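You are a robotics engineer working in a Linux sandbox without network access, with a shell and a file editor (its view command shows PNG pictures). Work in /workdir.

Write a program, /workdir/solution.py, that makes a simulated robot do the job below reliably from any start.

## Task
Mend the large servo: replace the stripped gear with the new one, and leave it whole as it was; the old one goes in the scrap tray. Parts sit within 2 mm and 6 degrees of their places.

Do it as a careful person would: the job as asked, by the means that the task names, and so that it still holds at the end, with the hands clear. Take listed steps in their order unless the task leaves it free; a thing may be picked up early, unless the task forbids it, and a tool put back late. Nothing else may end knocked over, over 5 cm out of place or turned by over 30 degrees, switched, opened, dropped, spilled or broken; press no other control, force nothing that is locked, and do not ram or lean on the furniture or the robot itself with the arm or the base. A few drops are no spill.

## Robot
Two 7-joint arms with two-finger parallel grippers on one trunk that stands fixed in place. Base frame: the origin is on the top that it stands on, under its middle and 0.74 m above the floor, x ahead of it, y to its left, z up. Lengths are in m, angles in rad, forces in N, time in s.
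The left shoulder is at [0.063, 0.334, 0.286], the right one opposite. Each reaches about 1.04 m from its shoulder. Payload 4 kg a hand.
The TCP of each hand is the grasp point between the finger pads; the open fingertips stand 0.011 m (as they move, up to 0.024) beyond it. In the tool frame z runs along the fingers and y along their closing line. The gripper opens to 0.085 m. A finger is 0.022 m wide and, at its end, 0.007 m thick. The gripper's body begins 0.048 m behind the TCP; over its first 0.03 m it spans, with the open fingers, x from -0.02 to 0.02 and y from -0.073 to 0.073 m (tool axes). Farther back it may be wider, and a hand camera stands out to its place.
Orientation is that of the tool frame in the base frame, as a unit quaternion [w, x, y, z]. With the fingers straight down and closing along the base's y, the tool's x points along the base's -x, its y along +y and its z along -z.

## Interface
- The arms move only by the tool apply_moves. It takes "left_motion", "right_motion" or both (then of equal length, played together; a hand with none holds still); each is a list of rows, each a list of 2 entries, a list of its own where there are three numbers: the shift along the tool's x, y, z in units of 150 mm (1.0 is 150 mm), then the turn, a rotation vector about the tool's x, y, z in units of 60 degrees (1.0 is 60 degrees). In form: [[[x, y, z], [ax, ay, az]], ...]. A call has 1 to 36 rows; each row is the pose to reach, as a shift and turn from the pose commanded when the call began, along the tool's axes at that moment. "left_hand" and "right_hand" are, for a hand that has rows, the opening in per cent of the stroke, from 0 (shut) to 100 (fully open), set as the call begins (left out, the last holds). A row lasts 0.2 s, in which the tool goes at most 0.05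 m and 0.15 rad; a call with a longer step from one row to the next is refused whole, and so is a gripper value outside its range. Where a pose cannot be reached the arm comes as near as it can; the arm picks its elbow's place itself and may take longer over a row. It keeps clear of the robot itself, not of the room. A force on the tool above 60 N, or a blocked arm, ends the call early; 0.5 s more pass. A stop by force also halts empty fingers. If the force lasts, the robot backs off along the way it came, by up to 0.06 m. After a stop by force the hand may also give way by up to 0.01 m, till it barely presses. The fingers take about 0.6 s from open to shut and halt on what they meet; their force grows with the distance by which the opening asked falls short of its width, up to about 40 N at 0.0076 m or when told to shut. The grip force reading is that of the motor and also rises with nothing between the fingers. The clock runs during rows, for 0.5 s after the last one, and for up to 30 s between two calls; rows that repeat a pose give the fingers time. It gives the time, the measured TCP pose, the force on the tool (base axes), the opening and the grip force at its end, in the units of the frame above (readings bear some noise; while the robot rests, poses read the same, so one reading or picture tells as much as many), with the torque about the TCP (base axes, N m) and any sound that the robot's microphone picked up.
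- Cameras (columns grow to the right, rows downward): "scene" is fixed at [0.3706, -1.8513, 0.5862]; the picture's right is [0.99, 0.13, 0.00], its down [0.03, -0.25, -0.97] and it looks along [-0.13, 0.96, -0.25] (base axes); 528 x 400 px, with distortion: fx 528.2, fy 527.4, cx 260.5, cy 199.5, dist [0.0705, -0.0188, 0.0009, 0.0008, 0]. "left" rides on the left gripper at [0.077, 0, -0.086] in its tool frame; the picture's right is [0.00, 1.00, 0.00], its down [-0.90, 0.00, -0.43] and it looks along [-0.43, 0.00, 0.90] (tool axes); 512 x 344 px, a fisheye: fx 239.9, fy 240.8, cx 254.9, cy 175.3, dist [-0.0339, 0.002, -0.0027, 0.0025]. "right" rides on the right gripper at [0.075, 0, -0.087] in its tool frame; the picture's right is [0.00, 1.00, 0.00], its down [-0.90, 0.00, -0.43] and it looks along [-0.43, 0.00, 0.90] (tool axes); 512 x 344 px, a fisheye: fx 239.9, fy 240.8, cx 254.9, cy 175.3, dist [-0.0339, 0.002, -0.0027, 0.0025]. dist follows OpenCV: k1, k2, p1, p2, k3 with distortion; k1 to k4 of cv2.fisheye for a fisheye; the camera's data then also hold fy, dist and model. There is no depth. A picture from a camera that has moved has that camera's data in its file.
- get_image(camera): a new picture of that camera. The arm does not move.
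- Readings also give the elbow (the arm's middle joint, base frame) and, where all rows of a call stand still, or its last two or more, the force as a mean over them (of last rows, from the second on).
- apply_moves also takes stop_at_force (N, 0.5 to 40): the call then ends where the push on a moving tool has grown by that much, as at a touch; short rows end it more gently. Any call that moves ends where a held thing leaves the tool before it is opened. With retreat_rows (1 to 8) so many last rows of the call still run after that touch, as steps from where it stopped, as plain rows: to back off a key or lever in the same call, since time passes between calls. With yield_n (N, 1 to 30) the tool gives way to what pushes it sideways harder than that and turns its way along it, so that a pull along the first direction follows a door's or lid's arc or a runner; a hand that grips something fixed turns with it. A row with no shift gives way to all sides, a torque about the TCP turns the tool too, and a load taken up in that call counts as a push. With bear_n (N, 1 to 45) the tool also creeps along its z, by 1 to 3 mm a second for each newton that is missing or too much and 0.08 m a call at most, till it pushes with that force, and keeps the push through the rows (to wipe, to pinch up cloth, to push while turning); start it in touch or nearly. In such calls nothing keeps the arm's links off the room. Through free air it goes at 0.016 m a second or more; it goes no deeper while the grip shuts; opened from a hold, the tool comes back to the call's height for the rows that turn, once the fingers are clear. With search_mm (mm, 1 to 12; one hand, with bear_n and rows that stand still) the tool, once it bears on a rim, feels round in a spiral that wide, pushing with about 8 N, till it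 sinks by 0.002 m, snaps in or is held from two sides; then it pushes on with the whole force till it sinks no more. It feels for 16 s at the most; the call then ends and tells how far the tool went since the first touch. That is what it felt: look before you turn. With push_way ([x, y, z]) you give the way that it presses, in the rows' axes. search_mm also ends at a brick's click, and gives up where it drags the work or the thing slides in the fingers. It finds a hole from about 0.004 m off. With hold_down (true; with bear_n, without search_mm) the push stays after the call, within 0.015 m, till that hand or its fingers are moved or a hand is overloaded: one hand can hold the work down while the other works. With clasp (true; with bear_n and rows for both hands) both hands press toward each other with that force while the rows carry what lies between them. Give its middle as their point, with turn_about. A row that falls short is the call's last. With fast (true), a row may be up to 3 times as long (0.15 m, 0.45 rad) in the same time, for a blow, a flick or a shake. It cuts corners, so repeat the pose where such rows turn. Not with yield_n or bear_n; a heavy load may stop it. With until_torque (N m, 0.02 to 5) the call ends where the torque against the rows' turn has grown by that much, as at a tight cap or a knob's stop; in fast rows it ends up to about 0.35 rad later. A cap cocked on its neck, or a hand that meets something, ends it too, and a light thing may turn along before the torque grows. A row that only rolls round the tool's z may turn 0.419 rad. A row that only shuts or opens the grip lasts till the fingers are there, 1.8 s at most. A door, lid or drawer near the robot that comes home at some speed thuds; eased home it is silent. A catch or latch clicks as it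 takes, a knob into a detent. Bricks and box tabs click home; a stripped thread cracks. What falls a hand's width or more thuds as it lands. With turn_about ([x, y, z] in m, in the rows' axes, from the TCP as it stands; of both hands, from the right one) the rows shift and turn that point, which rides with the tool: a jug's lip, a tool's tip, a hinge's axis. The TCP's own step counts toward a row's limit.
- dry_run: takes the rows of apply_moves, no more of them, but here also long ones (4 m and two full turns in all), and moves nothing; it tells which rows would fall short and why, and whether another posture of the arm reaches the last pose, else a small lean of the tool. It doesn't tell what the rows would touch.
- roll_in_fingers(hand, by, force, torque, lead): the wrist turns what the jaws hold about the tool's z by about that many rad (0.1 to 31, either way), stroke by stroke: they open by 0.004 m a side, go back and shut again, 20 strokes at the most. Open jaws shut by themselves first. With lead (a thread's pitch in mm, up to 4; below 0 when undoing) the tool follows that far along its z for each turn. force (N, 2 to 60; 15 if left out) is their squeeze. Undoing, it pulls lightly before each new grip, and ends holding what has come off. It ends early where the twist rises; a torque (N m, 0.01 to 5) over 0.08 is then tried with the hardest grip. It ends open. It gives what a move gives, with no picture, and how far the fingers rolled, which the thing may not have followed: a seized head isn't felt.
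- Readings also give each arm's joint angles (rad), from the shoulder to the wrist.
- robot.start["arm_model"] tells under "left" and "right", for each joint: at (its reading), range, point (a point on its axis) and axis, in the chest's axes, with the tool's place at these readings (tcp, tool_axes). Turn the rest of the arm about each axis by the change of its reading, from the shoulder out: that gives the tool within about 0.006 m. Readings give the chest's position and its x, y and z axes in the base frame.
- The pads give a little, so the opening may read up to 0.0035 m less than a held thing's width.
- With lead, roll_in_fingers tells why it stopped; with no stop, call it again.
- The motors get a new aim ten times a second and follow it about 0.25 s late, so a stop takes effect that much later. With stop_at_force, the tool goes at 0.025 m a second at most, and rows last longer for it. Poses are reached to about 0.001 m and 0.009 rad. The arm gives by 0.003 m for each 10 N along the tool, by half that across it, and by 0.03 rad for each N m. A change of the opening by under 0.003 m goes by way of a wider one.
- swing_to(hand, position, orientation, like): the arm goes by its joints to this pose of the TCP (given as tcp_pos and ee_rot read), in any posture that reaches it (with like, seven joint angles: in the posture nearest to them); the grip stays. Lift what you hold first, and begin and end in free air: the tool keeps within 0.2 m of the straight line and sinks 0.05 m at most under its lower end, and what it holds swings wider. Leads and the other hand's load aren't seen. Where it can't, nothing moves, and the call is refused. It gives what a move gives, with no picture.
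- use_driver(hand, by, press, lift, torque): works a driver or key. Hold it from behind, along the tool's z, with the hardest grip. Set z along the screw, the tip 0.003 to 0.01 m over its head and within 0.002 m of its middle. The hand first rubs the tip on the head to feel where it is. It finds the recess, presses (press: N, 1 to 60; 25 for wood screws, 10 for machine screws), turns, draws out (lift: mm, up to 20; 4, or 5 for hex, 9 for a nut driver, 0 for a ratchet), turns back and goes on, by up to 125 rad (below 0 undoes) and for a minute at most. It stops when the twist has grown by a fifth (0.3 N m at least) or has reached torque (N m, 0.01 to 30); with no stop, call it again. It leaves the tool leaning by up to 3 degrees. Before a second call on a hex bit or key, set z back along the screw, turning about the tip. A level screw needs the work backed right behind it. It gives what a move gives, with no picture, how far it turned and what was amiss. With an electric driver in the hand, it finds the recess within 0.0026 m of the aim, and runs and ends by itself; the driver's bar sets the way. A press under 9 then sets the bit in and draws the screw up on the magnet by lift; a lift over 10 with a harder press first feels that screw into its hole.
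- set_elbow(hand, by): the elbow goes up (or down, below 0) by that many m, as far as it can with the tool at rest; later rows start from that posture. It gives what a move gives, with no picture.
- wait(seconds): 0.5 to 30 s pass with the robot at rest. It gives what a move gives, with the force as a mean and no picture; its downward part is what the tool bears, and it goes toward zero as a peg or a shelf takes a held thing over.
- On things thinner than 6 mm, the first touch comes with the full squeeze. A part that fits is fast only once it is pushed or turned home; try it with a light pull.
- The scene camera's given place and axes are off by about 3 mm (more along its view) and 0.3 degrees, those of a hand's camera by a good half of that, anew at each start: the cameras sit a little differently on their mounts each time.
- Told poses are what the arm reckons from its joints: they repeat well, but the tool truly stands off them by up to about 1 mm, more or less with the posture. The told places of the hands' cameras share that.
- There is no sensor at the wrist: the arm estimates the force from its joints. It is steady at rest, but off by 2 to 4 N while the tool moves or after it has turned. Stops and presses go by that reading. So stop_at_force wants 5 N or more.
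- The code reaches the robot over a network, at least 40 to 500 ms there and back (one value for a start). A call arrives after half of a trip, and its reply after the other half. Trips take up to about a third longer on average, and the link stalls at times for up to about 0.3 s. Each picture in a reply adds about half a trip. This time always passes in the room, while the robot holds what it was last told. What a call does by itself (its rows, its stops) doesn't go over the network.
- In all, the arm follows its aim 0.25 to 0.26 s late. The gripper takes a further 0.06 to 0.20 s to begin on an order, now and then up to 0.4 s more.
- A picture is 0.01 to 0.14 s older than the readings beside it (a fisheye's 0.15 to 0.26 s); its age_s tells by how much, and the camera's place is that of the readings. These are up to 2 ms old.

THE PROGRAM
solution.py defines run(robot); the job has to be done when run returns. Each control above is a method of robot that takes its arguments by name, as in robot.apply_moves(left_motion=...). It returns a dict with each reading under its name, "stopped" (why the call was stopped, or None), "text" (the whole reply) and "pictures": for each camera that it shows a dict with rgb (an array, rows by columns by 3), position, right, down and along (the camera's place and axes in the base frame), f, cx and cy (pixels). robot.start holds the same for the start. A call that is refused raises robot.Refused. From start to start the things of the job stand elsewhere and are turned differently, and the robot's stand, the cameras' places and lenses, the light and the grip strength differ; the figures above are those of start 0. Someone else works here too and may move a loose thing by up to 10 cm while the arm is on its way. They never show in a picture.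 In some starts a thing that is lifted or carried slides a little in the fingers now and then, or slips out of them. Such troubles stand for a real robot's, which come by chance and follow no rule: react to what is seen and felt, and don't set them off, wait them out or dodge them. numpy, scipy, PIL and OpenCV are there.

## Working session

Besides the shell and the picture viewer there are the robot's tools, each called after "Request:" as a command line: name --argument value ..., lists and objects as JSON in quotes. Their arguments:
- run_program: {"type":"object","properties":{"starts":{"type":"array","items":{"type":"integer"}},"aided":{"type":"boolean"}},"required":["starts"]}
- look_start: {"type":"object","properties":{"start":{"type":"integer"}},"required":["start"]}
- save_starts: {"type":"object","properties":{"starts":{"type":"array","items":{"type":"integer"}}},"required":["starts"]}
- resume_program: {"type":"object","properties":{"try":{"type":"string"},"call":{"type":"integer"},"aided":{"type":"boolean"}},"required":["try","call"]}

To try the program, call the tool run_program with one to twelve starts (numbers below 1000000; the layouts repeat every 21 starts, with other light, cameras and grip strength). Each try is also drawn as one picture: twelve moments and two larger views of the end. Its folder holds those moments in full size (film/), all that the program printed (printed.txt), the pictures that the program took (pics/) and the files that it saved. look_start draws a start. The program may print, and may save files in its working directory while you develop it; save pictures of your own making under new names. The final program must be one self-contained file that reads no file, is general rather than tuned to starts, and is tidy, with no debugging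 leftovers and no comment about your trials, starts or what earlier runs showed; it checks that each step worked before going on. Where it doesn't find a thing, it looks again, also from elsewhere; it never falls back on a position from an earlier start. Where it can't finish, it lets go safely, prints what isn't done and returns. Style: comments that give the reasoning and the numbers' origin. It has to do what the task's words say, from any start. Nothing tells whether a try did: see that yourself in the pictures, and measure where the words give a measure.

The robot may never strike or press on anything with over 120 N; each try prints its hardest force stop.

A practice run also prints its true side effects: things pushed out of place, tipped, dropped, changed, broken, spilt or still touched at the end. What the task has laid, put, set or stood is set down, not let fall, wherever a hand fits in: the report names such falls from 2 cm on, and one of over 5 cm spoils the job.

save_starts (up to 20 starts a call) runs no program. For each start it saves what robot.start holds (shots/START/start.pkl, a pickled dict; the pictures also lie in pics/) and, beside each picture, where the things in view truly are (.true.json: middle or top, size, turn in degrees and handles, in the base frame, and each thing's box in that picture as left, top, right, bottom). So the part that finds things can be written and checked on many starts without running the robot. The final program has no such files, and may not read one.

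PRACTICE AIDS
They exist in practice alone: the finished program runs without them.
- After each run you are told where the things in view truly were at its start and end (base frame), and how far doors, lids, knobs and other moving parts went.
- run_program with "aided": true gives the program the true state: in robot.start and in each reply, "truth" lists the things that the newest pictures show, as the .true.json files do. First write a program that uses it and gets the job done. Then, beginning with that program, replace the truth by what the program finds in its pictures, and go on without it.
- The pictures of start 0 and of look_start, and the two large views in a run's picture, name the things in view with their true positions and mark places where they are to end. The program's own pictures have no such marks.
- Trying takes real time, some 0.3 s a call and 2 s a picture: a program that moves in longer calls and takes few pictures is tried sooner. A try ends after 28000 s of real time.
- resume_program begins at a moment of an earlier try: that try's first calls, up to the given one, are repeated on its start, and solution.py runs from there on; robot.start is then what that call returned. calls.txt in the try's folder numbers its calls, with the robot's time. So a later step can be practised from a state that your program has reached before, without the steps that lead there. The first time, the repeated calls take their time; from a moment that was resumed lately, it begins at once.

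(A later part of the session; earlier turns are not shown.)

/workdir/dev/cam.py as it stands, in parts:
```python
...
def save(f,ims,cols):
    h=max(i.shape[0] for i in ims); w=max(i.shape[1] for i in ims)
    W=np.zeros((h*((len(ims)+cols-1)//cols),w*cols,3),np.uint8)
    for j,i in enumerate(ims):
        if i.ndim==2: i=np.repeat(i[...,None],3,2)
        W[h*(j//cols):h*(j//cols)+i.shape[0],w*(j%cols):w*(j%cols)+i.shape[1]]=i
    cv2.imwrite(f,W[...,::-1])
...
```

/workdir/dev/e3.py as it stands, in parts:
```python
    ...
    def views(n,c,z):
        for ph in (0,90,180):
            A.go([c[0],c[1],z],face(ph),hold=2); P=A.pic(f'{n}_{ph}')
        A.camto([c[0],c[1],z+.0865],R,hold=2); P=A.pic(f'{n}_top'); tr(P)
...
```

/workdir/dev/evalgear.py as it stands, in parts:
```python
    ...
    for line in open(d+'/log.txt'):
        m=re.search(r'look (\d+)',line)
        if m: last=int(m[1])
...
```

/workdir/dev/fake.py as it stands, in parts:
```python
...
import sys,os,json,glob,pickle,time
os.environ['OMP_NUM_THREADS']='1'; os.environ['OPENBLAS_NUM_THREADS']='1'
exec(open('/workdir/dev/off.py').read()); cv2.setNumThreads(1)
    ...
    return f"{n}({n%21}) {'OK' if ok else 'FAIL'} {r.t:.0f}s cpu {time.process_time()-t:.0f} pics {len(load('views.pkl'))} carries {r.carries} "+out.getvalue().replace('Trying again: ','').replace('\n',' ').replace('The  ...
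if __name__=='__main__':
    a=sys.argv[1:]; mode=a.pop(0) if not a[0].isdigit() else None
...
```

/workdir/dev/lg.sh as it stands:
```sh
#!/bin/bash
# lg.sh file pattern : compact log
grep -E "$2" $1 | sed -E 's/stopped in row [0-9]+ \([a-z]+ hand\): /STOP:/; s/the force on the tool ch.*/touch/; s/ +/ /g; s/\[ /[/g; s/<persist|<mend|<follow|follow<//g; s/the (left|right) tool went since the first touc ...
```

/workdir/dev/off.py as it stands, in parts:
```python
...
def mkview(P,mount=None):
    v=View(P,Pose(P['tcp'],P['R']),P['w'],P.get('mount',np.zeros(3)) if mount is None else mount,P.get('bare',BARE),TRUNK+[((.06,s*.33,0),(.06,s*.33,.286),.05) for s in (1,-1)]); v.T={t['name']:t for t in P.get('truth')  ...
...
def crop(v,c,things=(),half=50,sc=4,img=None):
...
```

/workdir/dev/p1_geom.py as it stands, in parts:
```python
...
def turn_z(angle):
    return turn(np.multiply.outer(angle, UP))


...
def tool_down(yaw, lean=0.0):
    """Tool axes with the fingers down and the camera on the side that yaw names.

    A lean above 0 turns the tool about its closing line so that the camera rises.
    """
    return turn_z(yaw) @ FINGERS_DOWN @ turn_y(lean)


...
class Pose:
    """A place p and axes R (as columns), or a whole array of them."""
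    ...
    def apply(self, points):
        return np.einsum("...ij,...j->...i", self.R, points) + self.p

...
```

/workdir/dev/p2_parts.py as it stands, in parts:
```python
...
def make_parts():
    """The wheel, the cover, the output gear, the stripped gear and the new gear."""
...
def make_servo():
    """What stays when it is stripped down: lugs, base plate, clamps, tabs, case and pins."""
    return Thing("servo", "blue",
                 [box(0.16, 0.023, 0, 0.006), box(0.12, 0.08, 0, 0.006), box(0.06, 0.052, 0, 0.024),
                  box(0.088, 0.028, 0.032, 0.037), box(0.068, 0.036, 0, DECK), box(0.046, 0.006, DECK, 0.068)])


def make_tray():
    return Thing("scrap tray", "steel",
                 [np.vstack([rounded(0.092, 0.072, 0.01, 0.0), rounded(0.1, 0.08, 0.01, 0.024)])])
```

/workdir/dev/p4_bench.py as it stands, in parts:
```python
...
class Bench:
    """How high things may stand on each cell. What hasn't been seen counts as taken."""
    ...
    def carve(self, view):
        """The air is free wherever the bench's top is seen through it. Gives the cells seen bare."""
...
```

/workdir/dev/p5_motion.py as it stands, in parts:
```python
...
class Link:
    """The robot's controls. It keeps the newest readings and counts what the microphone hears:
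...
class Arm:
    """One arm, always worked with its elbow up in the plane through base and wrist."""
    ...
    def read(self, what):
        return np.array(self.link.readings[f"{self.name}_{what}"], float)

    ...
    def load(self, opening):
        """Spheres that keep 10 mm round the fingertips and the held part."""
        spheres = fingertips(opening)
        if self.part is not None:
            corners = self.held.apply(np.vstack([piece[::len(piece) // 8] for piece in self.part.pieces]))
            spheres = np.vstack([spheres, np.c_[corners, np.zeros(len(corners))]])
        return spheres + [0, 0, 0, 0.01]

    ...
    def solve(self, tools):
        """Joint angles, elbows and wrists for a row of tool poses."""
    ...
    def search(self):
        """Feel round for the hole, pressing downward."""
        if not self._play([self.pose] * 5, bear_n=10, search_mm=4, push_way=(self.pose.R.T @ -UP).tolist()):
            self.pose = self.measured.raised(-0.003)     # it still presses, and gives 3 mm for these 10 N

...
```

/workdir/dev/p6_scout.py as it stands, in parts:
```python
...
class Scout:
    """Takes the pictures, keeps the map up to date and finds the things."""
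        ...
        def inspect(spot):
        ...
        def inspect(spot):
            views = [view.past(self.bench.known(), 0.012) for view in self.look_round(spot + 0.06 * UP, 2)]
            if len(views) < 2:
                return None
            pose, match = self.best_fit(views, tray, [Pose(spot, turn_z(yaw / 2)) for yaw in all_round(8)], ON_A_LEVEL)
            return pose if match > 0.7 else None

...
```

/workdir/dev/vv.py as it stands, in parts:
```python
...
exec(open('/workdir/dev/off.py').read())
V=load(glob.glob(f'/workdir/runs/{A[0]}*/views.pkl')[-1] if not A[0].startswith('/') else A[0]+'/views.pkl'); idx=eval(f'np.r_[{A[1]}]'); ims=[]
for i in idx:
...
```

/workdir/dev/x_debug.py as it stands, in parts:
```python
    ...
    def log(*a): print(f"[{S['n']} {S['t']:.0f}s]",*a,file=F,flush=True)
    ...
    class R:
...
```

```bash
cd /workdir && dev/lg.sh runs/019_start166/log.txt "^\[(3[4-7]|4[89]|5[0-9]|6[0-9]) .* [lr] |set_elbow|TROUBLE" 170 | head -30; grep -m1 "fell short" runs/019_start166/log.txt; grep -h "out of reach" runs/00*/printed.txt | cut -c1-250 | head -3; echo; dev/lg.sh runs/019_start161/log.txt "TROUBLE|DROP|best_fit g" 230
```

```text
[13] set_elbow [1.196, .494, -.155, 1.765, .098, .888, 2.271] [.175, .0953, .1499] []
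[16] set_elbow [1.501, .593, .271, 1.588, -0.18, .984, -1.175] [.1768, .1501, .1495] []
[34] r slide<back_off 8 [176.6 64.5 156.8] yaw 165.1 tilt 179.7 err [0.1 -0.1 -0.2] F [1.1 -1.4 -1.2] w 27.7 elb 51
[35] r travel<lay_down 2 [206.6 63.2 134.3] yaw 156.2 tilt 179.8 err [0.6 -0.2 -0.3] F [1.6 -0.3 -1. ] w 27.7 elb 47
[36] r travel<lay_down 3 [251. 61.5 101.2] yaw 143.4 tilt 179.9 err [0.7 0.1 0.1] F [1.2 -0.9 -1. ] w 36.3 elb 40
[37] TROUBLE the drive wheel slipped out of the fingers
[46] set_elbow [1.351, 0.86, 0.37, 1.319, -.075, 1.131, -2.094] [.3294, .1333, .0924] []
[48] r travel<pick 29 [321.9 151.4 64.3] yaw 122.5 tilt 137.1 err [0.1 0.1 0.1] F [2.1 1.2 0. ] w 48.5 elb 31
[50] r slide<pick 2 [329.3 140.5 49.6] yaw 122.5 tilt 137.0 err [0.6 0.3 -0. ] F [1.8 0.1 0.5] w 48.5 elb 32
[51] r feel<pick<take 7 [339.9 122.7 27.4] yaw 122.5 tilt 137.0 err [0.1 -0.3 -0.3] F [-0.1 1. -1.3] w 48.5 elb 34
[52] r set_fingers<pick 3 [339.8 123. 27.6] yaw 122.5 tilt 137.1 err [0. 0. -0.1] F [-0.2 0.8 -1. ] w 27.7 elb 33
[53] r slide<back_off 10 [321.7 151.5 64.7] yaw 122.5 tilt 137.1 err [-0.1 0.2 0.5] F [1.5 1. -1.6] w 27.7 elb 30
[54] r travel<lay_down 23 [280.9 195.8 72. ] yaw 93.0 tilt 120.4 err [-0.3 -0.2 -0.5] F [-0.5 -3.8 -2.9] w 27.7 elb 151
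[55] set_elbow [0.82, .915, -.016, 2.175, .808, -.995, -.031] [.281, .196, .0725] []
[56] r feel<lay_down<park 8 [281.4 195.4 34.1] yaw 93.0 tilt 120.3 err [0.2 -0.6 -0.4] F [1.1 0.3 0. ] w 27.7 elb 6
[57] r feel<lay_down<park 10 [281.5 196.1 21.7] yaw 93.0 tilt 120.3 err [0.3 0.1 -0. ] F [-1.1 0.1 0.6] w 27.7 elb 7 STOP:touch
[58] r set_fingers<let_go 3 [281.5 196.1 21.6] yaw 93.0 tilt 120.3 err [0.3 0.1 -0.1] F [-0.8 -0.2 0.3] w 37.6 elb 7
[59] r slide<back_off 5 [280.9 195.8 72.8] yaw 93.0 tilt 120.4 err [-0.3 -0.2 0.3] F [-0.5 -0.2 -0.1] w 37.6 elb 13
[60] r travel<look_at 16 [280.4 219.4 154.7] yaw 60.0 tilt 179.9 err [0.1 -0.8 -0.3] F [-1.1 2.8 1.5] w 85.0 elb 133
[61] set_elbow [1.475, .843, .607, 1.171, 2.674, -1.26, -2.981] [.2805, .2198, .1551] []
[63] r travel<look_at 4 [285.6 199.8 94.8] yaw 60.0 tilt 179.9 err [0.6 -0.2 -0.2] F [-1.1 1.6 1.4] w 85.0 elb 125
[64] set_elbow [1.388, .848, .424, 1.318, 2.775, -1.051, -3.004] [.2856, .1998, .0949] []
[66] r travel<look_at 14 [285.2 199.6 95. ] yaw 150.0 tilt 179.7 err [0.2 -0.4 0. ] F [-0.5 0.9 0.3] w 85.0 elb 76
[68] TROUBLE the arm fell short of a pose
[69] TROUBLE the arm fell short of a pose
[70] TROUBLE the arm fell short of a pose
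[72] set_elbow [1.396, .815, .429, 1.162, 2.815, -1.229, -2.553] [.2805, .2202, .155] []
[78] TROUBLE the arm fell short of a pose
[80] set_elbow [1.405, 0.82, .447, 1.161, 2.803, -1.234, -2.545] [.2801, .2207, .1552] []
[86] TROUBLE the arm fell short of a pose
[68 151s] TROUBLE the arm fell short of a pose | []
 t 28.7 cmd [0.177 0.03  0.125] pos [0.1762 0.0309 0.125 ] dR [ -0.    -0.65 -27.99] F [0.0, -3.3, -0.5] M [0.41, 0.17, -0.15] w 0.0851 gf 0.1 stop None ['right hand out of reach, approached as far as the arm can: row 10 (row 10: joint 3, 7 at its en
right hand out of reach, approached as far as the arm can: row 10 (row 10: joint 3, 7 at its end (1 is at the shoulder); short by 0.001 m and 0.122 rad)
 t 29.7 cmd [0.177 0.03  0.125] pos [0.1753 0.0312 0.1254] dR [   0.68   -1.4  -107.06] F [-0.5, -3.6, -0.6] M [0.61, 0.01, -0.13] w 0.0851 gf 0.1 stop None ['right hand out of reach, approached as far as the arm can: row 1 (row 1: joint 3, 7 at its 

[37] DROP drive wheel 2 9 [205.9 3.2 105.4]
[39] TROUBLE the drive wheel slipped out of the fingers
[91] DROP gear cover 0 13 [176.5 29.8 99.8]
[93] TROUBLE the gear cover slipped out of the fingers
[101] best_fit gear cover [180.1 46.3 56.1] yaw -90.9 tilt 15.6 match 0.62 TRUE [0.18, .032, .073] z [.051, .095] yaw -91.0 tilt 16
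[126] best_fit gear cover [397.2 163.9 27. ] yaw -85.7 tilt 97.6 match 0.39 TRUE [0.18, .032, .073] z [.051, .095] yaw -91.0 tilt 16
[182] best_fit gear cover [225.5 12.3 18.1] yaw -71.1 tilt 110.0 match 0.32 TRUE [0.18, .032, .073] z [.051, .095] yaw -91.0 tilt 16
[203] best_fit gear cover [396.3 162.3 26.9] yaw -91.3 tilt 100.8 match 0.35 TRUE [0.18, 0.03, .065] z [.052, .078] yaw -101.0 tilt 0
[203] TROUBLE the gear cover is nowhere to be seen | ['taken']
```

```bash
cd /workdir && for s in 148 155 157 149; do echo == $s; grep -E "DROP|TROUBLE|best_fit [dgons]|  look " runs/019_start$s/log.txt | awk '/  look /{for(i=1;i<=NF;i++) if($i=="look") v=$(i+1); next} /scrap tray|slipped/{next} {print $0 (/best_fit/?" v" v:"")}' > /tmp/l.txt; dev/lg.sh /tmp/l.txt . 175 | sed -E "s/ \| .*//; s/best_fit //" | awk '!(/above its|can get at/ && n++>1)' | tail -n +2 | head -22; done
```

```text
== 148
[35] DROP drive wheel 3 10 [207.7 54. 97.5]
[47] drive wheel [391.7 87.8 16.4] yaw 180.0 tilt 176.2 match 0.86 TRUE [.393, .087, .008] z [0.0, .015] yaw 129.0 tilt 180 v16
[68] drive wheel [277.1 110.7 15.1] yaw 111.8 tilt 91.5 match 0.90 TRUE [.279, .103, .014] z [-.006, .033] yaw -164.0 tilt 90 v21
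[86] DROP gear cover 0 13 [177. 30.8 98.7]
[96] gear cover [176.3 40.5 50. ] yaw -89.6 tilt 1.0 match 0.71 TRUE [.177, 0.03, .063] z [0.05, .076] yaw -90.0 tilt 0 v26
[119] gear cover [255.5 159. 1. ] yaw -149.5 tilt 0.7 match 1.00 TRUE [.256, .158, .013] z [0.0, .026] yaw -149.0 tilt 0 v31
[126] DROP output gear 9 13 [212.5 183.7 60.1]
[137] output gear [212.2 403.1 3.6] yaw -1.9 tilt 20.5 match 0.59 None v36
[144] output gear [198.1 156.3 10.6] yaw 2.0 tilt 86.9 match 0.59 TRUE [.212, .156, .009] z [-.012, 0.03] yaw 110.0 tilt 113 v39
[152] output gear [210.6 446.4 5.7] yaw -119.9 tilt 31.3 match 0.57 TRUE [.212, .156, .009] z [-.012, 0.03] yaw 110.0 tilt 113 v43
[158] output gear [247.2 444. 8.5] yaw -118.5 tilt 26.3 match 0.63 TRUE [.212, .156, .009] z [-.012, 0.03] yaw 110.0 tilt 113 v46
[168] output gear [242.8 437.8 14. ] yaw -128.6 tilt 102.8 match 0.50 None v51
[175] output gear [333.3 101.7 1.9] yaw -0.0 tilt 0.4 match 0.61 TRUE [.212, .156, .009] z [-.012, 0.03] yaw 110.0 tilt 113 v54
[193] output gear [218. -276.2 4.6] yaw 122.4 tilt 54.7 match 0.31 None v61
[203] output gear [220.4 -220.1 7.5] yaw -56.5 tilt 56.5 match 0.11 TRUE [.212, .156, .009] z [-.012, 0.03] yaw 110.0 tilt 113 v66
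[216] TROUBLE the output gear is nowhere to be seen
== 155
[39] DROP drive wheel 2 9 [160. 15.1 105.2]
[50] drive wheel [179.5 15.3 0.2] yaw -120.8 tilt 3.7 match 0.92 TRUE [.178, .017, .008] z [0.0, .015] yaw -91.0 tilt 0 v18
[57] DROP gear cover 0 15 [127.4 29.4 98.5]
[66] gear cover [124.3 37.7 57.3] yaw -60.3 tilt 14.3 match 0.94 TRUE [.123, .042, .071] z [.047, .095] yaw -60.0 tilt 17 v22
[85] DROP output gear 6 10 [61.8 92.7 62.3]
[96] output gear [58.2 98.3 2.5] yaw -59.9 tilt 44.3 match 0.90 TRUE [.063, .089, .016] z [-.007, .039] yaw -88.0 tilt 44 v28
[116] DROP stripped gear 4 11 [120.7 -38.7 82.2]
[129] stripped gear [69.9 -47.1 0.4] yaw -120.2 tilt 1.4 match 0.84 TRUE [.069, -.046, .008] z [0.0, .016] yaw -94.0 tilt 0 v34
[149] DROP new gear 2 14 [191. 63. 58.4]
[159] TROUBLE the fingers shut to 3.2 mm, which isn't the new gear
[170] new gear [183.9 41.6 13.3] yaw 0.3 tilt 119.8 match 0.88 TRUE [.177, 0.04, .008] z [-.009, .026] yaw -9.0 tilt 122 v42
[170] TROUBLE neither hand can get at the new gear
[179] new gear [184. 42.2 13.2] yaw 0.7 tilt 120.8 match 0.88 TRUE [.177, 0.04, .008] z [-.009, .026] yaw -9.0 tilt 122 v46
[179] TROUBLE neither hand can get at the new gear
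[188] new gear [183.9 41.7 13.2] yaw 0.3 tilt 119.9 match 0.89 TRUE [.177, 0.04, .008] z [-.009, .026] yaw -9.0 tilt 122 v50
[198] new gear [183.9 42. 13.3] yaw 57.0 tilt 121.8 match 0.91 TRUE [.177, 0.04, .008] z [-.009, .026] yaw -9.0 tilt 122 v54
[206] new gear [184.1 41.7 12.9] yaw 0.7 tilt 121.0 match 0.91 TRUE [.177, 0.04, .008] z [-.009, .026] yaw -9.0 tilt 122 v58
[215] new gear [183.8 41.7 12.8] yaw 0.9 tilt 121.4 match 0.92 TRUE [.177, 0.04, .008] z [-.009, .026] yaw -9.0 tilt 122 v62
[224] new gear [183.9 41.3 12.5] yaw 0.2 tilt 119.2 match 0.89 TRUE [.177, 0.04, .008] z [-.009, .026] yaw -9.0 tilt 122 v66
[232] new gear [184. 41.7 12.9] yaw 0.8 tilt 121.1 match 0.91 TRUE [.177, 0.04, .008] z [-.009, .026] yaw -9.0 tilt 122 v70
[233] TROUBLE a move was cut short (STOP:the arm was blocked (upper arm on something outside); the commanded pose is now the measured one)
== 157
[37] DROP drive wheel 3 10 [216.7 39.2 99. ]
[48] drive wheel [246. 40.3 1.1] yaw 1.4 tilt 5.6 match 0.92 TRUE [.246, .041, .008] z [0.0, .015] yaw -92.0 tilt 0 v17
[55] DROP gear cover 0 11 [177.4 30. 99.1]
[64] gear cover [204.7 10.1 42.8] yaw -100.8 tilt 37.8 match 0.82 TRUE [.203, .019, .063] z [.023, .103] yaw -128.0 tilt 62 v21
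[64] TROUBLE neither hand can get at the gear cover
[70] gear cover [203.4 21.9 73.8] yaw -130.7 tilt 155.2 match 0.76 TRUE [.203, .019, .063] z [.023, .103] yaw -128.0 tilt 62 v24
[76] TROUBLE the fingers shut to 40.8 mm, which isn't the gear cover
[83] gear cover [201.5 22. 66.8] yaw -146.9 tilt 83.3 match 0.67 TRUE [.202, .017, .063] z [.023, .102] yaw -137.0 tilt 59 v28
[85] TROUBLE the gear cover is no longer where it was
[91] gear cover [202.7 21.1 72.2] yaw -135.6 tilt 148.1 match 0.77 TRUE [.202, .017, .063] z [.023, .102] yaw -137.0 tilt 59 v32
[91] TROUBLE neither hand can get at the gear cover
[97] gear cover [215. 9.4 70.9] yaw -123.9 tilt 101.2 match 0.72 TRUE [.202, .017, .063] z [.023, .102] yaw -137.0 tilt 59 v35
[99] TROUBLE the gear cover is no longer where it was
[105] gear cover [203.1 6.9 48.1] yaw -121.6 tilt 38.5 match 0.81 TRUE [.202, .017, .063] z [.023, .102] yaw -137.0 tilt 59 v39
[111] gear cover [203.6 8.1 43. ] yaw -116.7 tilt 29.8 match 0.78 TRUE [.202, .017, .063] z [.023, .102] yaw -137.0 tilt 59 v42
[117] gear cover [202.7 7.3 47.8] yaw -121.9 tilt 37.3 match 0.78 TRUE [.202, .017, .063] z [.023, .102] yaw -137.0 tilt 59 v45
[124] gear cover [198.5 13.1 46.5] yaw -146.9 tilt 7.2 match 0.70 TRUE [.202, .017, .063] z [.023, .102] yaw -137.0 tilt 59 v48
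== 149
[46] new gear [265.8 553. 0.7] yaw -120.2 tilt 0.6 match 0.92 TRUE [.266, .554, .008] z [0.0, .016] yaw -84.0 tilt 0 v17
[54] DROP drive wheel 2 9 [192.2 559.8 105.6]
[65] drive wheel [201.8 570.9 8.5] yaw -178.7 tilt 3.5 match 0.92 TRUE [.202, .571, .016] z [.008, .023] yaw 80.0 tilt 0 v22
[83] DROP gear cover 0 11 [172.3 519.2 98.6]
[92] gear cover [187.4 522.7 48.4] yaw 115.8 tilt 20.5 match 0.87 TRUE [.191, .518, .067] z [.034, 0.1] yaw 116.0 tilt 45 v27
[98] TROUBLE the fingers shut to 42.9 mm, which isn't the gear cover
[106] gear cover [186.9 522.2 48.1] yaw 116.0 tilt 18.9 match 0.87 TRUE [.191, .518, .067] z [.034, 0.1] yaw 116.0 tilt 44 v31
[112] TROUBLE the fingers shut to 42.9 mm, which isn't the gear cover
[120] gear cover [186.9 522.3 47.9] yaw 116.2 tilt 18.6 match 0.86 TRUE [.191, .518, .067] z [.034, 0.1] yaw 116.0 tilt 44 v35
[126] TROUBLE the fingers shut to 42.9 mm, which isn't the gear cover
[134] gear cover [187.3 521.5 47.9] yaw 116.2 tilt 17.3 match 0.87 TRUE [.191, .518, .067] z [.034, 0.1] yaw 116.0 tilt 44 v39
[136] TROUBLE the gear cover is no longer where it was
[142] gear cover [187.3 521.6 47.7] yaw 116.2 tilt 17.4 match 0.86 TRUE [.191, .518, .067] z [.034, 0.1] yaw 116.0 tilt 44 v43
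[144] TROUBLE the gear cover is no longer where it was
[151] gear cover [187.3 521.6 47.6] yaw 116.0 tilt 17.3 match 0.86 TRUE [.191, .518, .067] z [.034, 0.1] yaw 116.0 tilt 44 v47
[158] TROUBLE the fingers shut to 42.9 mm, which isn't the gear cover
[166] gear cover [187.5 520.7 47.9] yaw 115.4 tilt 16.0 match 0.87 TRUE [.191, .518, .067] z [.034, 0.1] yaw 115.0 tilt 44 v51
[172] TROUBLE the fingers shut to 44.6 mm, which isn't the gear cover
[179] gear cover [186.9 522.3 48. ] yaw 117.1 tilt 18.3 match 0.86 TRUE [.191, .519, .067] z [.034, 0.1] yaw 117.0 tilt 43 v55
[185] TROUBLE the fingers shut to 43.2 mm, which isn't the gear cover
[193] gear cover [187.2 522.2 47.7] yaw 117.1 tilt 18.6 match 0.86 TRUE [.191, .519, .067] z [.034, 0.1] yaw 117.0 tilt 44 v59
[200] TROUBLE the fingers shut to 42.9 mm, which isn't the gear cover
```

```bash
cd /workdir && cat > /tmp/m.py <<'E'
exec(open('/workdir/dev/off.py').read())
ims=[]
for run,idx,c,half in (('019_start148',(37,38,39),(.212,.156,.009),40),('019_start155',(40,41,42),(.177,.04,.008),60),('019_start149',(25,26,27),(.191,.518,.067),85),('019_start157',(19,20,21),(.203,.019,.063),85)):
    V=load(f'/workdir/runs/{run}/views.pkl')
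    for i in idx: ims.append(cv2.resize(crop(mkview(V[i]),c,half=half,sc=4),(215,215),interpolation=cv2.INTER_AREA))
save('/tmp/v.png',ims,6)
E
python3 /tmp/m.py; grep -B7 "blocked" runs/019_start155/log.txt | head -9 > /tmp/l.txt; dev/lg.sh /tmp/l.txt . 200; python3 - <<'E'
import pickle
V=pickle.load(open('/workdir/runs/019_start161/views.pkl','rb')); last=None
for i,P in enumerate(V):
    c=[t['centre'] for t in P['truth'] if t['name']=='position card']
    if c and c!=last: print(i,P['call'],c); last=c
    elif c: print(i,end=' ')
E
```

```text
[231] r travel<look_at 14 [190.8 21.4 92.7] yaw -60.1 tilt 165.7 err [0.3 -0.4 0.3] F [-1.2 1.8 0.6] w 85.0 elb 71
[232] look 70 right
[232] best_fit new gear [184. 41.7 12.9] yaw 0.8 tilt 121.1 match 0.91 TRUE [.177, 0.04, .008] z [-.009, .026] yaw -9.0 tilt 122
[232] found new gear [184. 41.7 12.9] yaw -57.3 tilt 121.1 TRUE [.177, 0.04, .008] z [-.009, .026] yaw -9.0 tilt 122
[232] TROUBLE neither hand can get at the new gear | ['taken']
[232] TROUBLE neither hand can get at the new gear | ['taken']
[232] STEP clear_away cpu 30
[233] r travel<go_home 22 [356. -487. 320.2] yaw -32.5 tilt 179.3 err [0. 0. 0.] F [-0.5 1.8 1.1] w 85.0 elb 261 the right upper arm leant on something, up to 35 N STOP:the arm was blocked (upper arm 
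[233] TROUBLE a move was cut short (STOP:the arm was blocked (upper arm on something outside); the commanded pose is now the measured one) | ['the right upper arm leant on something, up to 35 N', 'har
0 3 [[0.466, -0.435, 0.124]]
1 3 40 132 [[0.493, -0.439, 0.124]]
```

View /tmp/v.png

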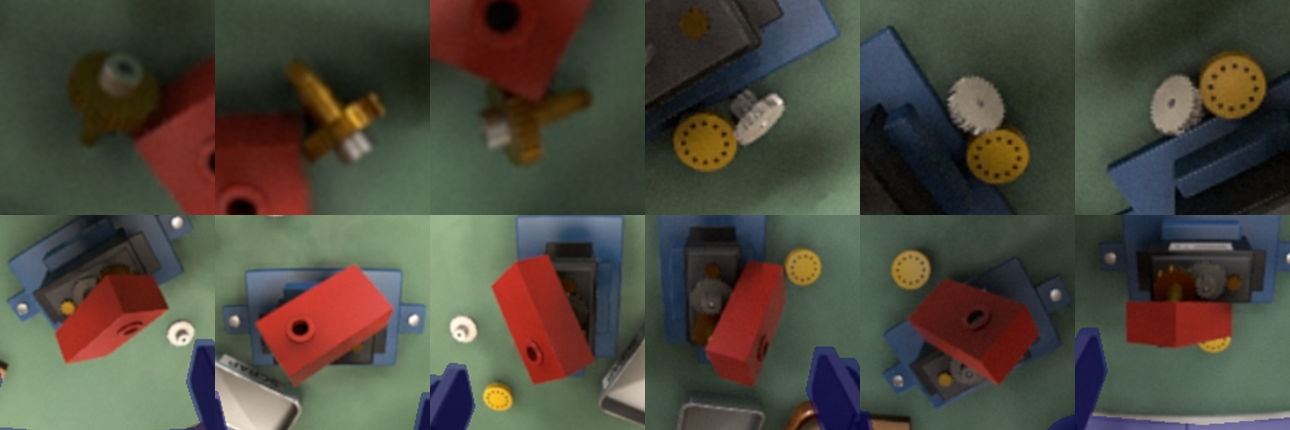

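```bash
cd /workdir && dev/lg.sh runs/019_start155/log.txt "^\[(22[0-9]|23[0-9]) .*( [lr] |set_elbow)" 170 | tail -12; echo; dev/lg.sh runs/019_start161/log.txt "^\[(10[2-9]|1[12][0-9]|13[0-2]) .*( [lr] |look)" 130 | sed 's/travel<look_at//; s/err.*F/F/'; cat runs/01[5-9]*/log.txt | grep -o "elb [0-9]*" | awk '{h[int($2/30)*30]++} END{for(k in h) print k,h[k]}' | sort -n | tr '\n' ';'
```

```text
[220] r travel<look_at 18 [179.6 45. 94.8] yaw 149.8 tilt 179.8 err [-0.4 -0. -0.2] F [-1.9 0.4 -2. ] w 85.0 elb 168
[221] set_elbow [1.122, .515, -.183, 1.981, .141, .658, 1.22] [.1796, .0452, .095] []
[223] r travel<look_at 10 [214.6 -15.8 95.1] yaw -150.0 tilt 179.4 err [-0.4 -0.2 0.1] F [-3.7 -1.7 2.4] w 85.0 elb 78
[225] r travel<look_at 6 [183.7 40.8 155.2] yaw 179.8 tilt 179.7 err [-0.2 -0.5 0.2] F [-3. -1.2 0.8] w 85.0 elb 59
[227] r travel<look_at 6 [179.5 40. 94.7] yaw 149.9 tilt 179.9 err [-0.5 -0. -0.3] F [-2.4 -0.7 1. ] w 85.0 elb 38
[229] r travel<look_at 18 [179.3 39.7 95.1] yaw 30.0 tilt 179.7 err [-0.7 -0.3 0.1] F [1. 1. 0.2] w 85.0 elb 47
[231] r travel<look_at 14 [190.8 21.4 92.7] yaw -60.1 tilt 165.7 err [0.3 -0.4 0.3] F [-1.2 1.8 0.6] w 85.0 elb 71
[233] r travel<go_home 22 [356. -487. 320.2] yaw -32.5 tilt 179.3 err [0. 0. 0.] F [-0.5 1.8 1.1] w 85.0 elb 261 the right upper arm leant on something, up to 35 N STOP:t
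[234] r travel<go_home 3 [363.6 -505.4 319.8] yaw -30.1 tilt 179.8 err [0.4 -0.3 -0.2] F [0.7 2.6 1. ] w 85.0 elb 266
[235] set_elbow [1.868, -.122, 2.363, 1.724, .089, 1.33, -.049] [.3636, -.5049, .3201] ['hardest press of base, trunk or arm so far: 31 N', 'stops so far: 1']

[102] r  4 [222.8 63. 155. ] yaw 180.0 tilt 179.8 F [2.7 -2.3 0.5] w 84.7 elb 16
[103] look 27 right
[104] r  14 [209.8 -20.3 95.4] yaw 90.2 tilt 179.7 F [1.7 -0.4 -1.7] w 84.7 elb 34
[105] look 28 right
[106] r  18 [209.7 -20.5 95. ] yaw -29.7 tilt 179.6 F [-0.2 -0.9 -1.6] w 84.7 elb 136
[108] look 29 right
[109] r  36 [209.8 -20.5 140.2] yaw -149.9 tilt 179.8 F [2. -2. 3.2] w 84.7 elb 83
[110] look 30 right
[111] r  30 [209.7 9.7 94.9] yaw 0.1 tilt 179.9 F [1.2 -0.6 -3.3] w 84.7 elb 47
[112] look 31 right
[113] r  14 [209.9 9.9 140.6] yaw 89.8 tilt 179.7 F [0.7 -0.8 -1.3] w 84.7 elb 10
[114] look 32 right
[115] r  18 [244.3 -51. 94.8] yaw -149.9 tilt 179.9 F [1.4 -1.7 2.3] w 84.7 elb 82
[116] look 33 right
[117] r  5 [249.6 49.8 154.9] yaw -149.9 tilt 179.9 F [2.6 1.9 0.8] w 84.7 elb 92
[119] look 34 right
[120] r  7 [362.2 175.6 135.9] yaw -179.8 tilt 165.9 F [0.5 -0.7 0.8] w 84.7 elb 23
[121] look 35 right
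[122] r  14 [324.3 195.3 92.4] yaw 90.0 tilt 165.7 F [1. -2.2 -1.5] w 84.7 elb 21
[123] look 36 right
[124] r  15 [315.5 174.8 77.9] yaw 0.2 tilt 165.7 F [-0.8 -1.9 -3.5] w 84.7 elb 109
[126] look 37 right
[127] r  9 [99.3 49.5 155.8] yaw 0.2 tilt 179.9 F [-0.2 -0.6 -4.2] w 84.7 elb 13
[128] look 38 right
[129] r  8 [249.6 199.7 155.2] yaw -0.1 tilt 179.9 F [-0.3 1.2 -2.5] w 84.7 elb 9
[130] look 39 right
[131] r  10 [249.6 -100.7 155. ] yaw -29.8 tilt 179.8 F [-1. 0. -3.4] w 84.7 elb 3
[132] look 40 right
0 1409;30 975;60 455;90 105;120 59;150 30;180 10;210 4;240 7;270 3;330 1;360 1;390 1;420 3;
```

```bash
cd /workdir && cat > /tmp/m.py <<'E'
exec(open('/workdir/dev/off.py').read())
class Rb: start=load('/workdir/shots/0/start.pkl')
a=Arm(Link(Rb),'right',None); print(a.limits.T,a.upper,a.fore,a.hand,a.shoulder)
for z in(.03,.1,.16,.24,.32):
    r=np.array([.24,.27,.3,.35,.38,.42,.5,.7]); q=a.solve(Pose(np.c_[r,0*r,0*r+z]+a.foot[0],tool_down(0.)))[0]; print(z,'pitch',q[:,1],'nod',q[:,5])
Q=np.array([[load(f'/workdir/shots/{n}/start.pkl')[k+'_joint angles'] for k in('left','right')] for n in list(range(23))+[42]]); print(Q.min(0),Q.max(0))
E
python3 /tmp/m.py; grep -E "elb (1[5-9][0-9]|[2-9][0-9][0-9])" runs/01[4-8]*/log.txt | sed -E 's/ +/ /g; s/runs.|.log.txt//g; s/err.*elb/elb/' | cut -c1-120 | head; dev/lg.sh runs/019_start161/log.txt " [lr] .*\[ ?[34][0-9][0-9]\.[0-9 ]* -[2-5][0-9][0-9]" 150 | sed 's/travel<look_at//; s/err.*F/F/' | head -8
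```

```text
[[-3.05 -2.2  -3.05  0.03 -3.05 -2.04 -3.05]
 [ 3.05  2.2   3.05  2.53  3.05  2.04  3.05]] 0.42082143481529066 0.31440144719768703 0.3095002100160838 [ 0.06 -0.33  0.29]
0.03 pitch [0.51 0.53 0.55 0.6  0.63 0.68 0.79 1.24] nod [0.1  0.18 0.25 0.37 0.43 0.52 0.69 1.3 ]
0.1 pitch [0.25 0.3  0.35 0.42 0.47 0.54 0.67 1.17] nod [0.44 0.48 0.52 0.6  0.64 0.71 0.86 1.45]
0.16 pitch [0.08 0.14 0.2  0.3  0.36 0.43 0.59 1.16] nod [0.72 0.74 0.76 0.8  0.84 0.89 1.01 1.62]
0.24 pitch [-0.08 -0.01  0.06  0.18  0.24  0.33  0.5   1.21] nod [1.05 1.05 1.05 1.07 1.09 1.13 1.23 1.93]
0.32 pitch [-0.16 -0.08 -0.01  0.11  0.18  0.27  0.46  1.11] nod [1.34 1.33 1.32 1.33 1.34 1.37 1.46 2.03]
[[-1.06  0.14 -1.76  0.68 -0.53  1.23 -2.75]
 [-0.64  0.13 -1.31  1.13 -0.23  1.2  -2.62]] [[0.91 0.81 1.18 1.73 0.62 1.77 2.79]
 [0.91 0.61 1.12 1.76 0.47 1.54 2.54]]
014_start126:[7 23s] r travel<go_home<travel 29 [ 150.4 -668.4 319.7] yaw -74.9 tilt 179.7 elb 293
014_start129:[7 22s] l travel<go_home<travel 23 [149.7 667.9 320.7] yaw 75.0 tilt 179.9 elb 198
014_start129:[17 43s] r travel<look_at<calibrate 14 [176.3 31.4 149.9] yaw -149.9 tilt 179.8 elb 154
014_start137:[93 208s] r travel<look_at<look_round 18 [180.4 100.1 94.7] yaw 179.8 tilt 179.7 elb 150
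015_start126:[7 23s] r travel<go_home<travel 29 [ 150.1 -668.6 320. ] yaw -74.9 tilt 179.7 elb 289
015_start126:[124 268s] l travel<pick<mount 36 [ 156.7 -146.7 95.8] yaw 158.8 tilt 179.2 elb 158
015_start126:[125 270s] l travel<pick<mount 5 [ 160. -139.4 92.2] yaw 135.8 tilt 179.8 elb 180
015_start126:[185 392s] l travel<pick<mount 36 [ 217.3 -219.4 82.2] yaw 14.6 tilt 179.4 elb 155
015_start141:[49 122s] l travel<lay_down<park 24 [135.6 59.7 83.2] yaw 179.8 tilt 159.9 elb 174
015_start141:[105 237s] l travel<pick<mount 29 [151. 59.8 80.3] yaw 179.6 tilt 160.0 elb 204
[1] r travel<survey 26 [360.4 -330. 320.1] yaw 0.0 tilt 180.0 F [-4.1 1.7 -4.6] w 85.0 elb 4
[8] r travel<go_home 11 [359.6 -329.9 319.8] yaw 0.1 tilt 179.9 F [-1.7 0.5 -4. ] w 85.0 elb 4
[204] r travel<go_home 34 [359.8 -329.1 322.3] yaw 0.0 tilt 179.7 F [0.3 -1.1 -3. ] w 84.7 elb 5
[205] r travel<go_home 2 [360.1 -330.2 319.7] yaw 0.0 tilt 179.7 F [-1.7 -0.6 -3.4] w 84.7 elb 5
```

```bash
cd /workdir
for f in runs/018_start{131,144,146}/log.txt runs/01[0-4]*/log.txt; do awk '/travel|slide|feel/{l=$0} /slipped/{print l; f=1} f&&/found/{print; f=0}' $f > /tmp/l.txt; dev/lg.sh /tmp/l.txt . 150 | sed 's/err.*w / w /'; done
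```

```text
[52] r slide<back_off<pick 8 [128.3 42.9 130. ] yaw 89.7 tilt 179.8  w 36.0 elb 25
[64] found gear cover [144.6 134.4 0. ] yaw -52.5 tilt 0.0 TRUE [.144, .134, .016] z [0.0, .031] yaw -52.0 tilt 8
[48] r slide<back_off<pick 8 [176.6 29.8 129.9] yaw 90.2 tilt 179.8  w 36.0 elb 32
[60] found gear cover [83.2 137.7 0. ] yaw -29.8 tilt 0.0 TRUE [.084, .138, .013] z [0.0, .026] yaw -30.0 tilt 0
[101] r feel<lay_down<park 8 [218.4 155.5 46.3] yaw 67.1 tilt 150.3  w 9.5 elb 77
[114] found new gear [221.4 160.5 0. ] yaw -120.3 tilt 0.0 TRUE [.222, .161, .008] z [0.0, .016] yaw -69.0 tilt 0
[147] r slide<back_off<pick 11 [279.8 99.7 81.8] yaw 89.2 tilt 179.8  w 36.1 elb 61
[166] found gear cover [255.9 85.7 0. ] yaw -91.8 tilt 0.0 TRUE [.257, .087, .013] z [0.0, .026] yaw -91.0 tilt 0
[113] r slide<pick<mount 10 [258.9 219.5 81.2] yaw 89.8 tilt 179.8  w 35.9 elb 26
[121] found gear cover [235. 165.2 19. ] yaw -29.4 tilt 90.0 TRUE [.241, .176, .018] z [0.0, .036] yaw -29.0 tilt 90
```

```bash
cd /workdir && cat > dev/replay.py <<'E'
"""replay.py [pattern] : rerun Scout.inspect on the views recorded in real runs"""
import os,re,sys,time; os.environ['OMP_NUM_THREADS']=os.environ['OPENBLAS_NUM_THREADS']='1'
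exec(open('/workdir/dev/off.py').read()); cv2.setNumThreads(1)
def cases(run):
    V=None; looks=[]; last=None
    for l in open(run+'/log.txt'):
        if m:=re.search(r'  look (\d+)',l): looks.append(int(m[1]))
        if re.search('confirm|STEP|TROUBLE|best_fit scrap',l): looks=[]
        if m:=re.search(r'best_fit (drive wheel|gear cover|\w+ gear) \[(.*?)\]',l):
            V=V or load(run+'/views.pkl'); idx=looks[-3:]; looks=[]
            if len(idx)<3 or not V[0]['truth']: continue
            p=np.array(m[2].split(),float)/1000; t=next((t for i in idx for t in V[i]['truth'] if t['name']==m[1]),None)
            if t and np.linalg.norm((p-t['centre'])[:2])>.035: t=None
            if t and last==(t['name'],np.round(t['centre'],2).tolist()): continue
            last=t and (t['name'],np.round(t['centre'],2).tolist())
            yield V,idx,m[1],p,t
def setup(V,idx,name):
    parts=make_parts(); things=[make_servo(),make_tray(),*parts]; B=Bench(things); part=next(p for p in parts if p.name==name)
    for t in things:
        if t.name in V[idx[-1]]['poses'] and t is not part: t.pose=Pose(*V[idx[-1]]['poses'][t.name]); t.seated=t.pose.p[2]>.04
    S=Scout(None,B,[]); views=[mkview(V[i]) for i in idx]
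    for P in V[:min(idx[0],14)]: B.carve(mkview(P))
    def look_round(point,count,*a):
        S.bare=[B.carve(v) for v in views]; return views
    S.look_round=look_round
    return S,part,views
def one(run):
    out=[]
    for V,idx,name,p,t in cases(run):
        if len(sys.argv)>2 and sys.argv[2] not in name: continue
        S,part,views=setup(V,idx,name); R=[]; bf=S.best_fit; S.best_fit=lambda *a,**k:(R.append(bf(*a,**k)),R[-1])[1]
        if name!='new gear' or idx[0]>18: part.last_pose=Pose([0,0,0],turn_z(-1.57))
        spot=np.array(t['centre'] if t else p)*[1,1,0]+[.005,.005,.049*bool(t and t['centre'][2]>.045)]
        t0=time.process_time(); pose=S.inspect(part,spot); tag=f"{run[14:].replace('_start','/')} v{idx[-1]} {name[:8]:8} {time.process_time()-t0:.1f}s m {R[-1][1] if R else 0:.2f}"
        if not t: out.append((pose is not None,f"{tag} false {'ACCEPTED' if pose else ''}")); continue
        if pose is None: out.append((True,f"{tag} MISSED tilt {t['tilt']}")); continue
        e=(pose.apply([0,0,part.corners[:,2].max()/2])-t['centre'])*1000; dt=np.degrees(pose.tilt)-t['tilt']
        out.append((np.abs(e).max()>4 or abs(dt)>9,f"{tag} err {e.round()} tilt {t['tilt']}{dt:+.0f}"))
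    return out
if __name__=='__main__':
    from multiprocessing import Pool
    O=sum(Pool(2).map(one,sorted(glob.glob('/workdir/runs/'+(sys.argv[1:] or ['01[5-9]'])[0]+'*/views.pkl')) and [os.path.dirname(f) for f in sorted(glob.glob('/workdir/runs/'+sys.argv[1]+'*/views.pkl'))],1),[])
    for bad,l in O:
        if bad or len(sys.argv)>3: print(l)
    print(len(O),'cases',sum(b for b,_ in O),'bad; false matches',sorted(l.split(' m ')[1][:4] for _,l in O if 'false' in l)[-5:],'true',sorted(l.split(' m ')[1][:4] for _,l in O if 'false' not in l)[:6])
E
time python3 dev/replay.py '01[5-9]'
```

```text
019/148 v26 gear cov 1.3s m 0.78 err [-1.  7. -2.] tilt 0+179
019/148 v39 output g 0.8s m 0.59 MISSED tilt 113
019/149 v27 gear cov 0.9s m 0.88 err [-3.  1. -9.] tilt 45+115
019/151 v17 drive wh 0.8s m 0.89 err [ 1.  0. -0.] tilt 180-180
019/151 v21 gear cov 0.9s m 0.69 err [ 2.  4. -2.] tilt 11+76
019/151 v31 gear cov 0.9s m 0.94 err [1. 1. 0.] tilt 0+175
019/155 v22 gear cov 0.8s m 0.61 MISSED tilt 17
019/157 v21 gear cov 1.2s m 0.81 err [-3. -1. -5.] tilt 62+86
019/161 v26 gear cov 1.2s m 0.45 MISSED tilt 16
74 cases 9 bad; false matches ['0.57', '0.60', '0.61', '0.62', '0.62'] true ['0.45', '0.59', '0.61', '0.69', '0.78', '0.81']
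real	1m35.853s
user	2m44.463s
sys	0m12.643s
```

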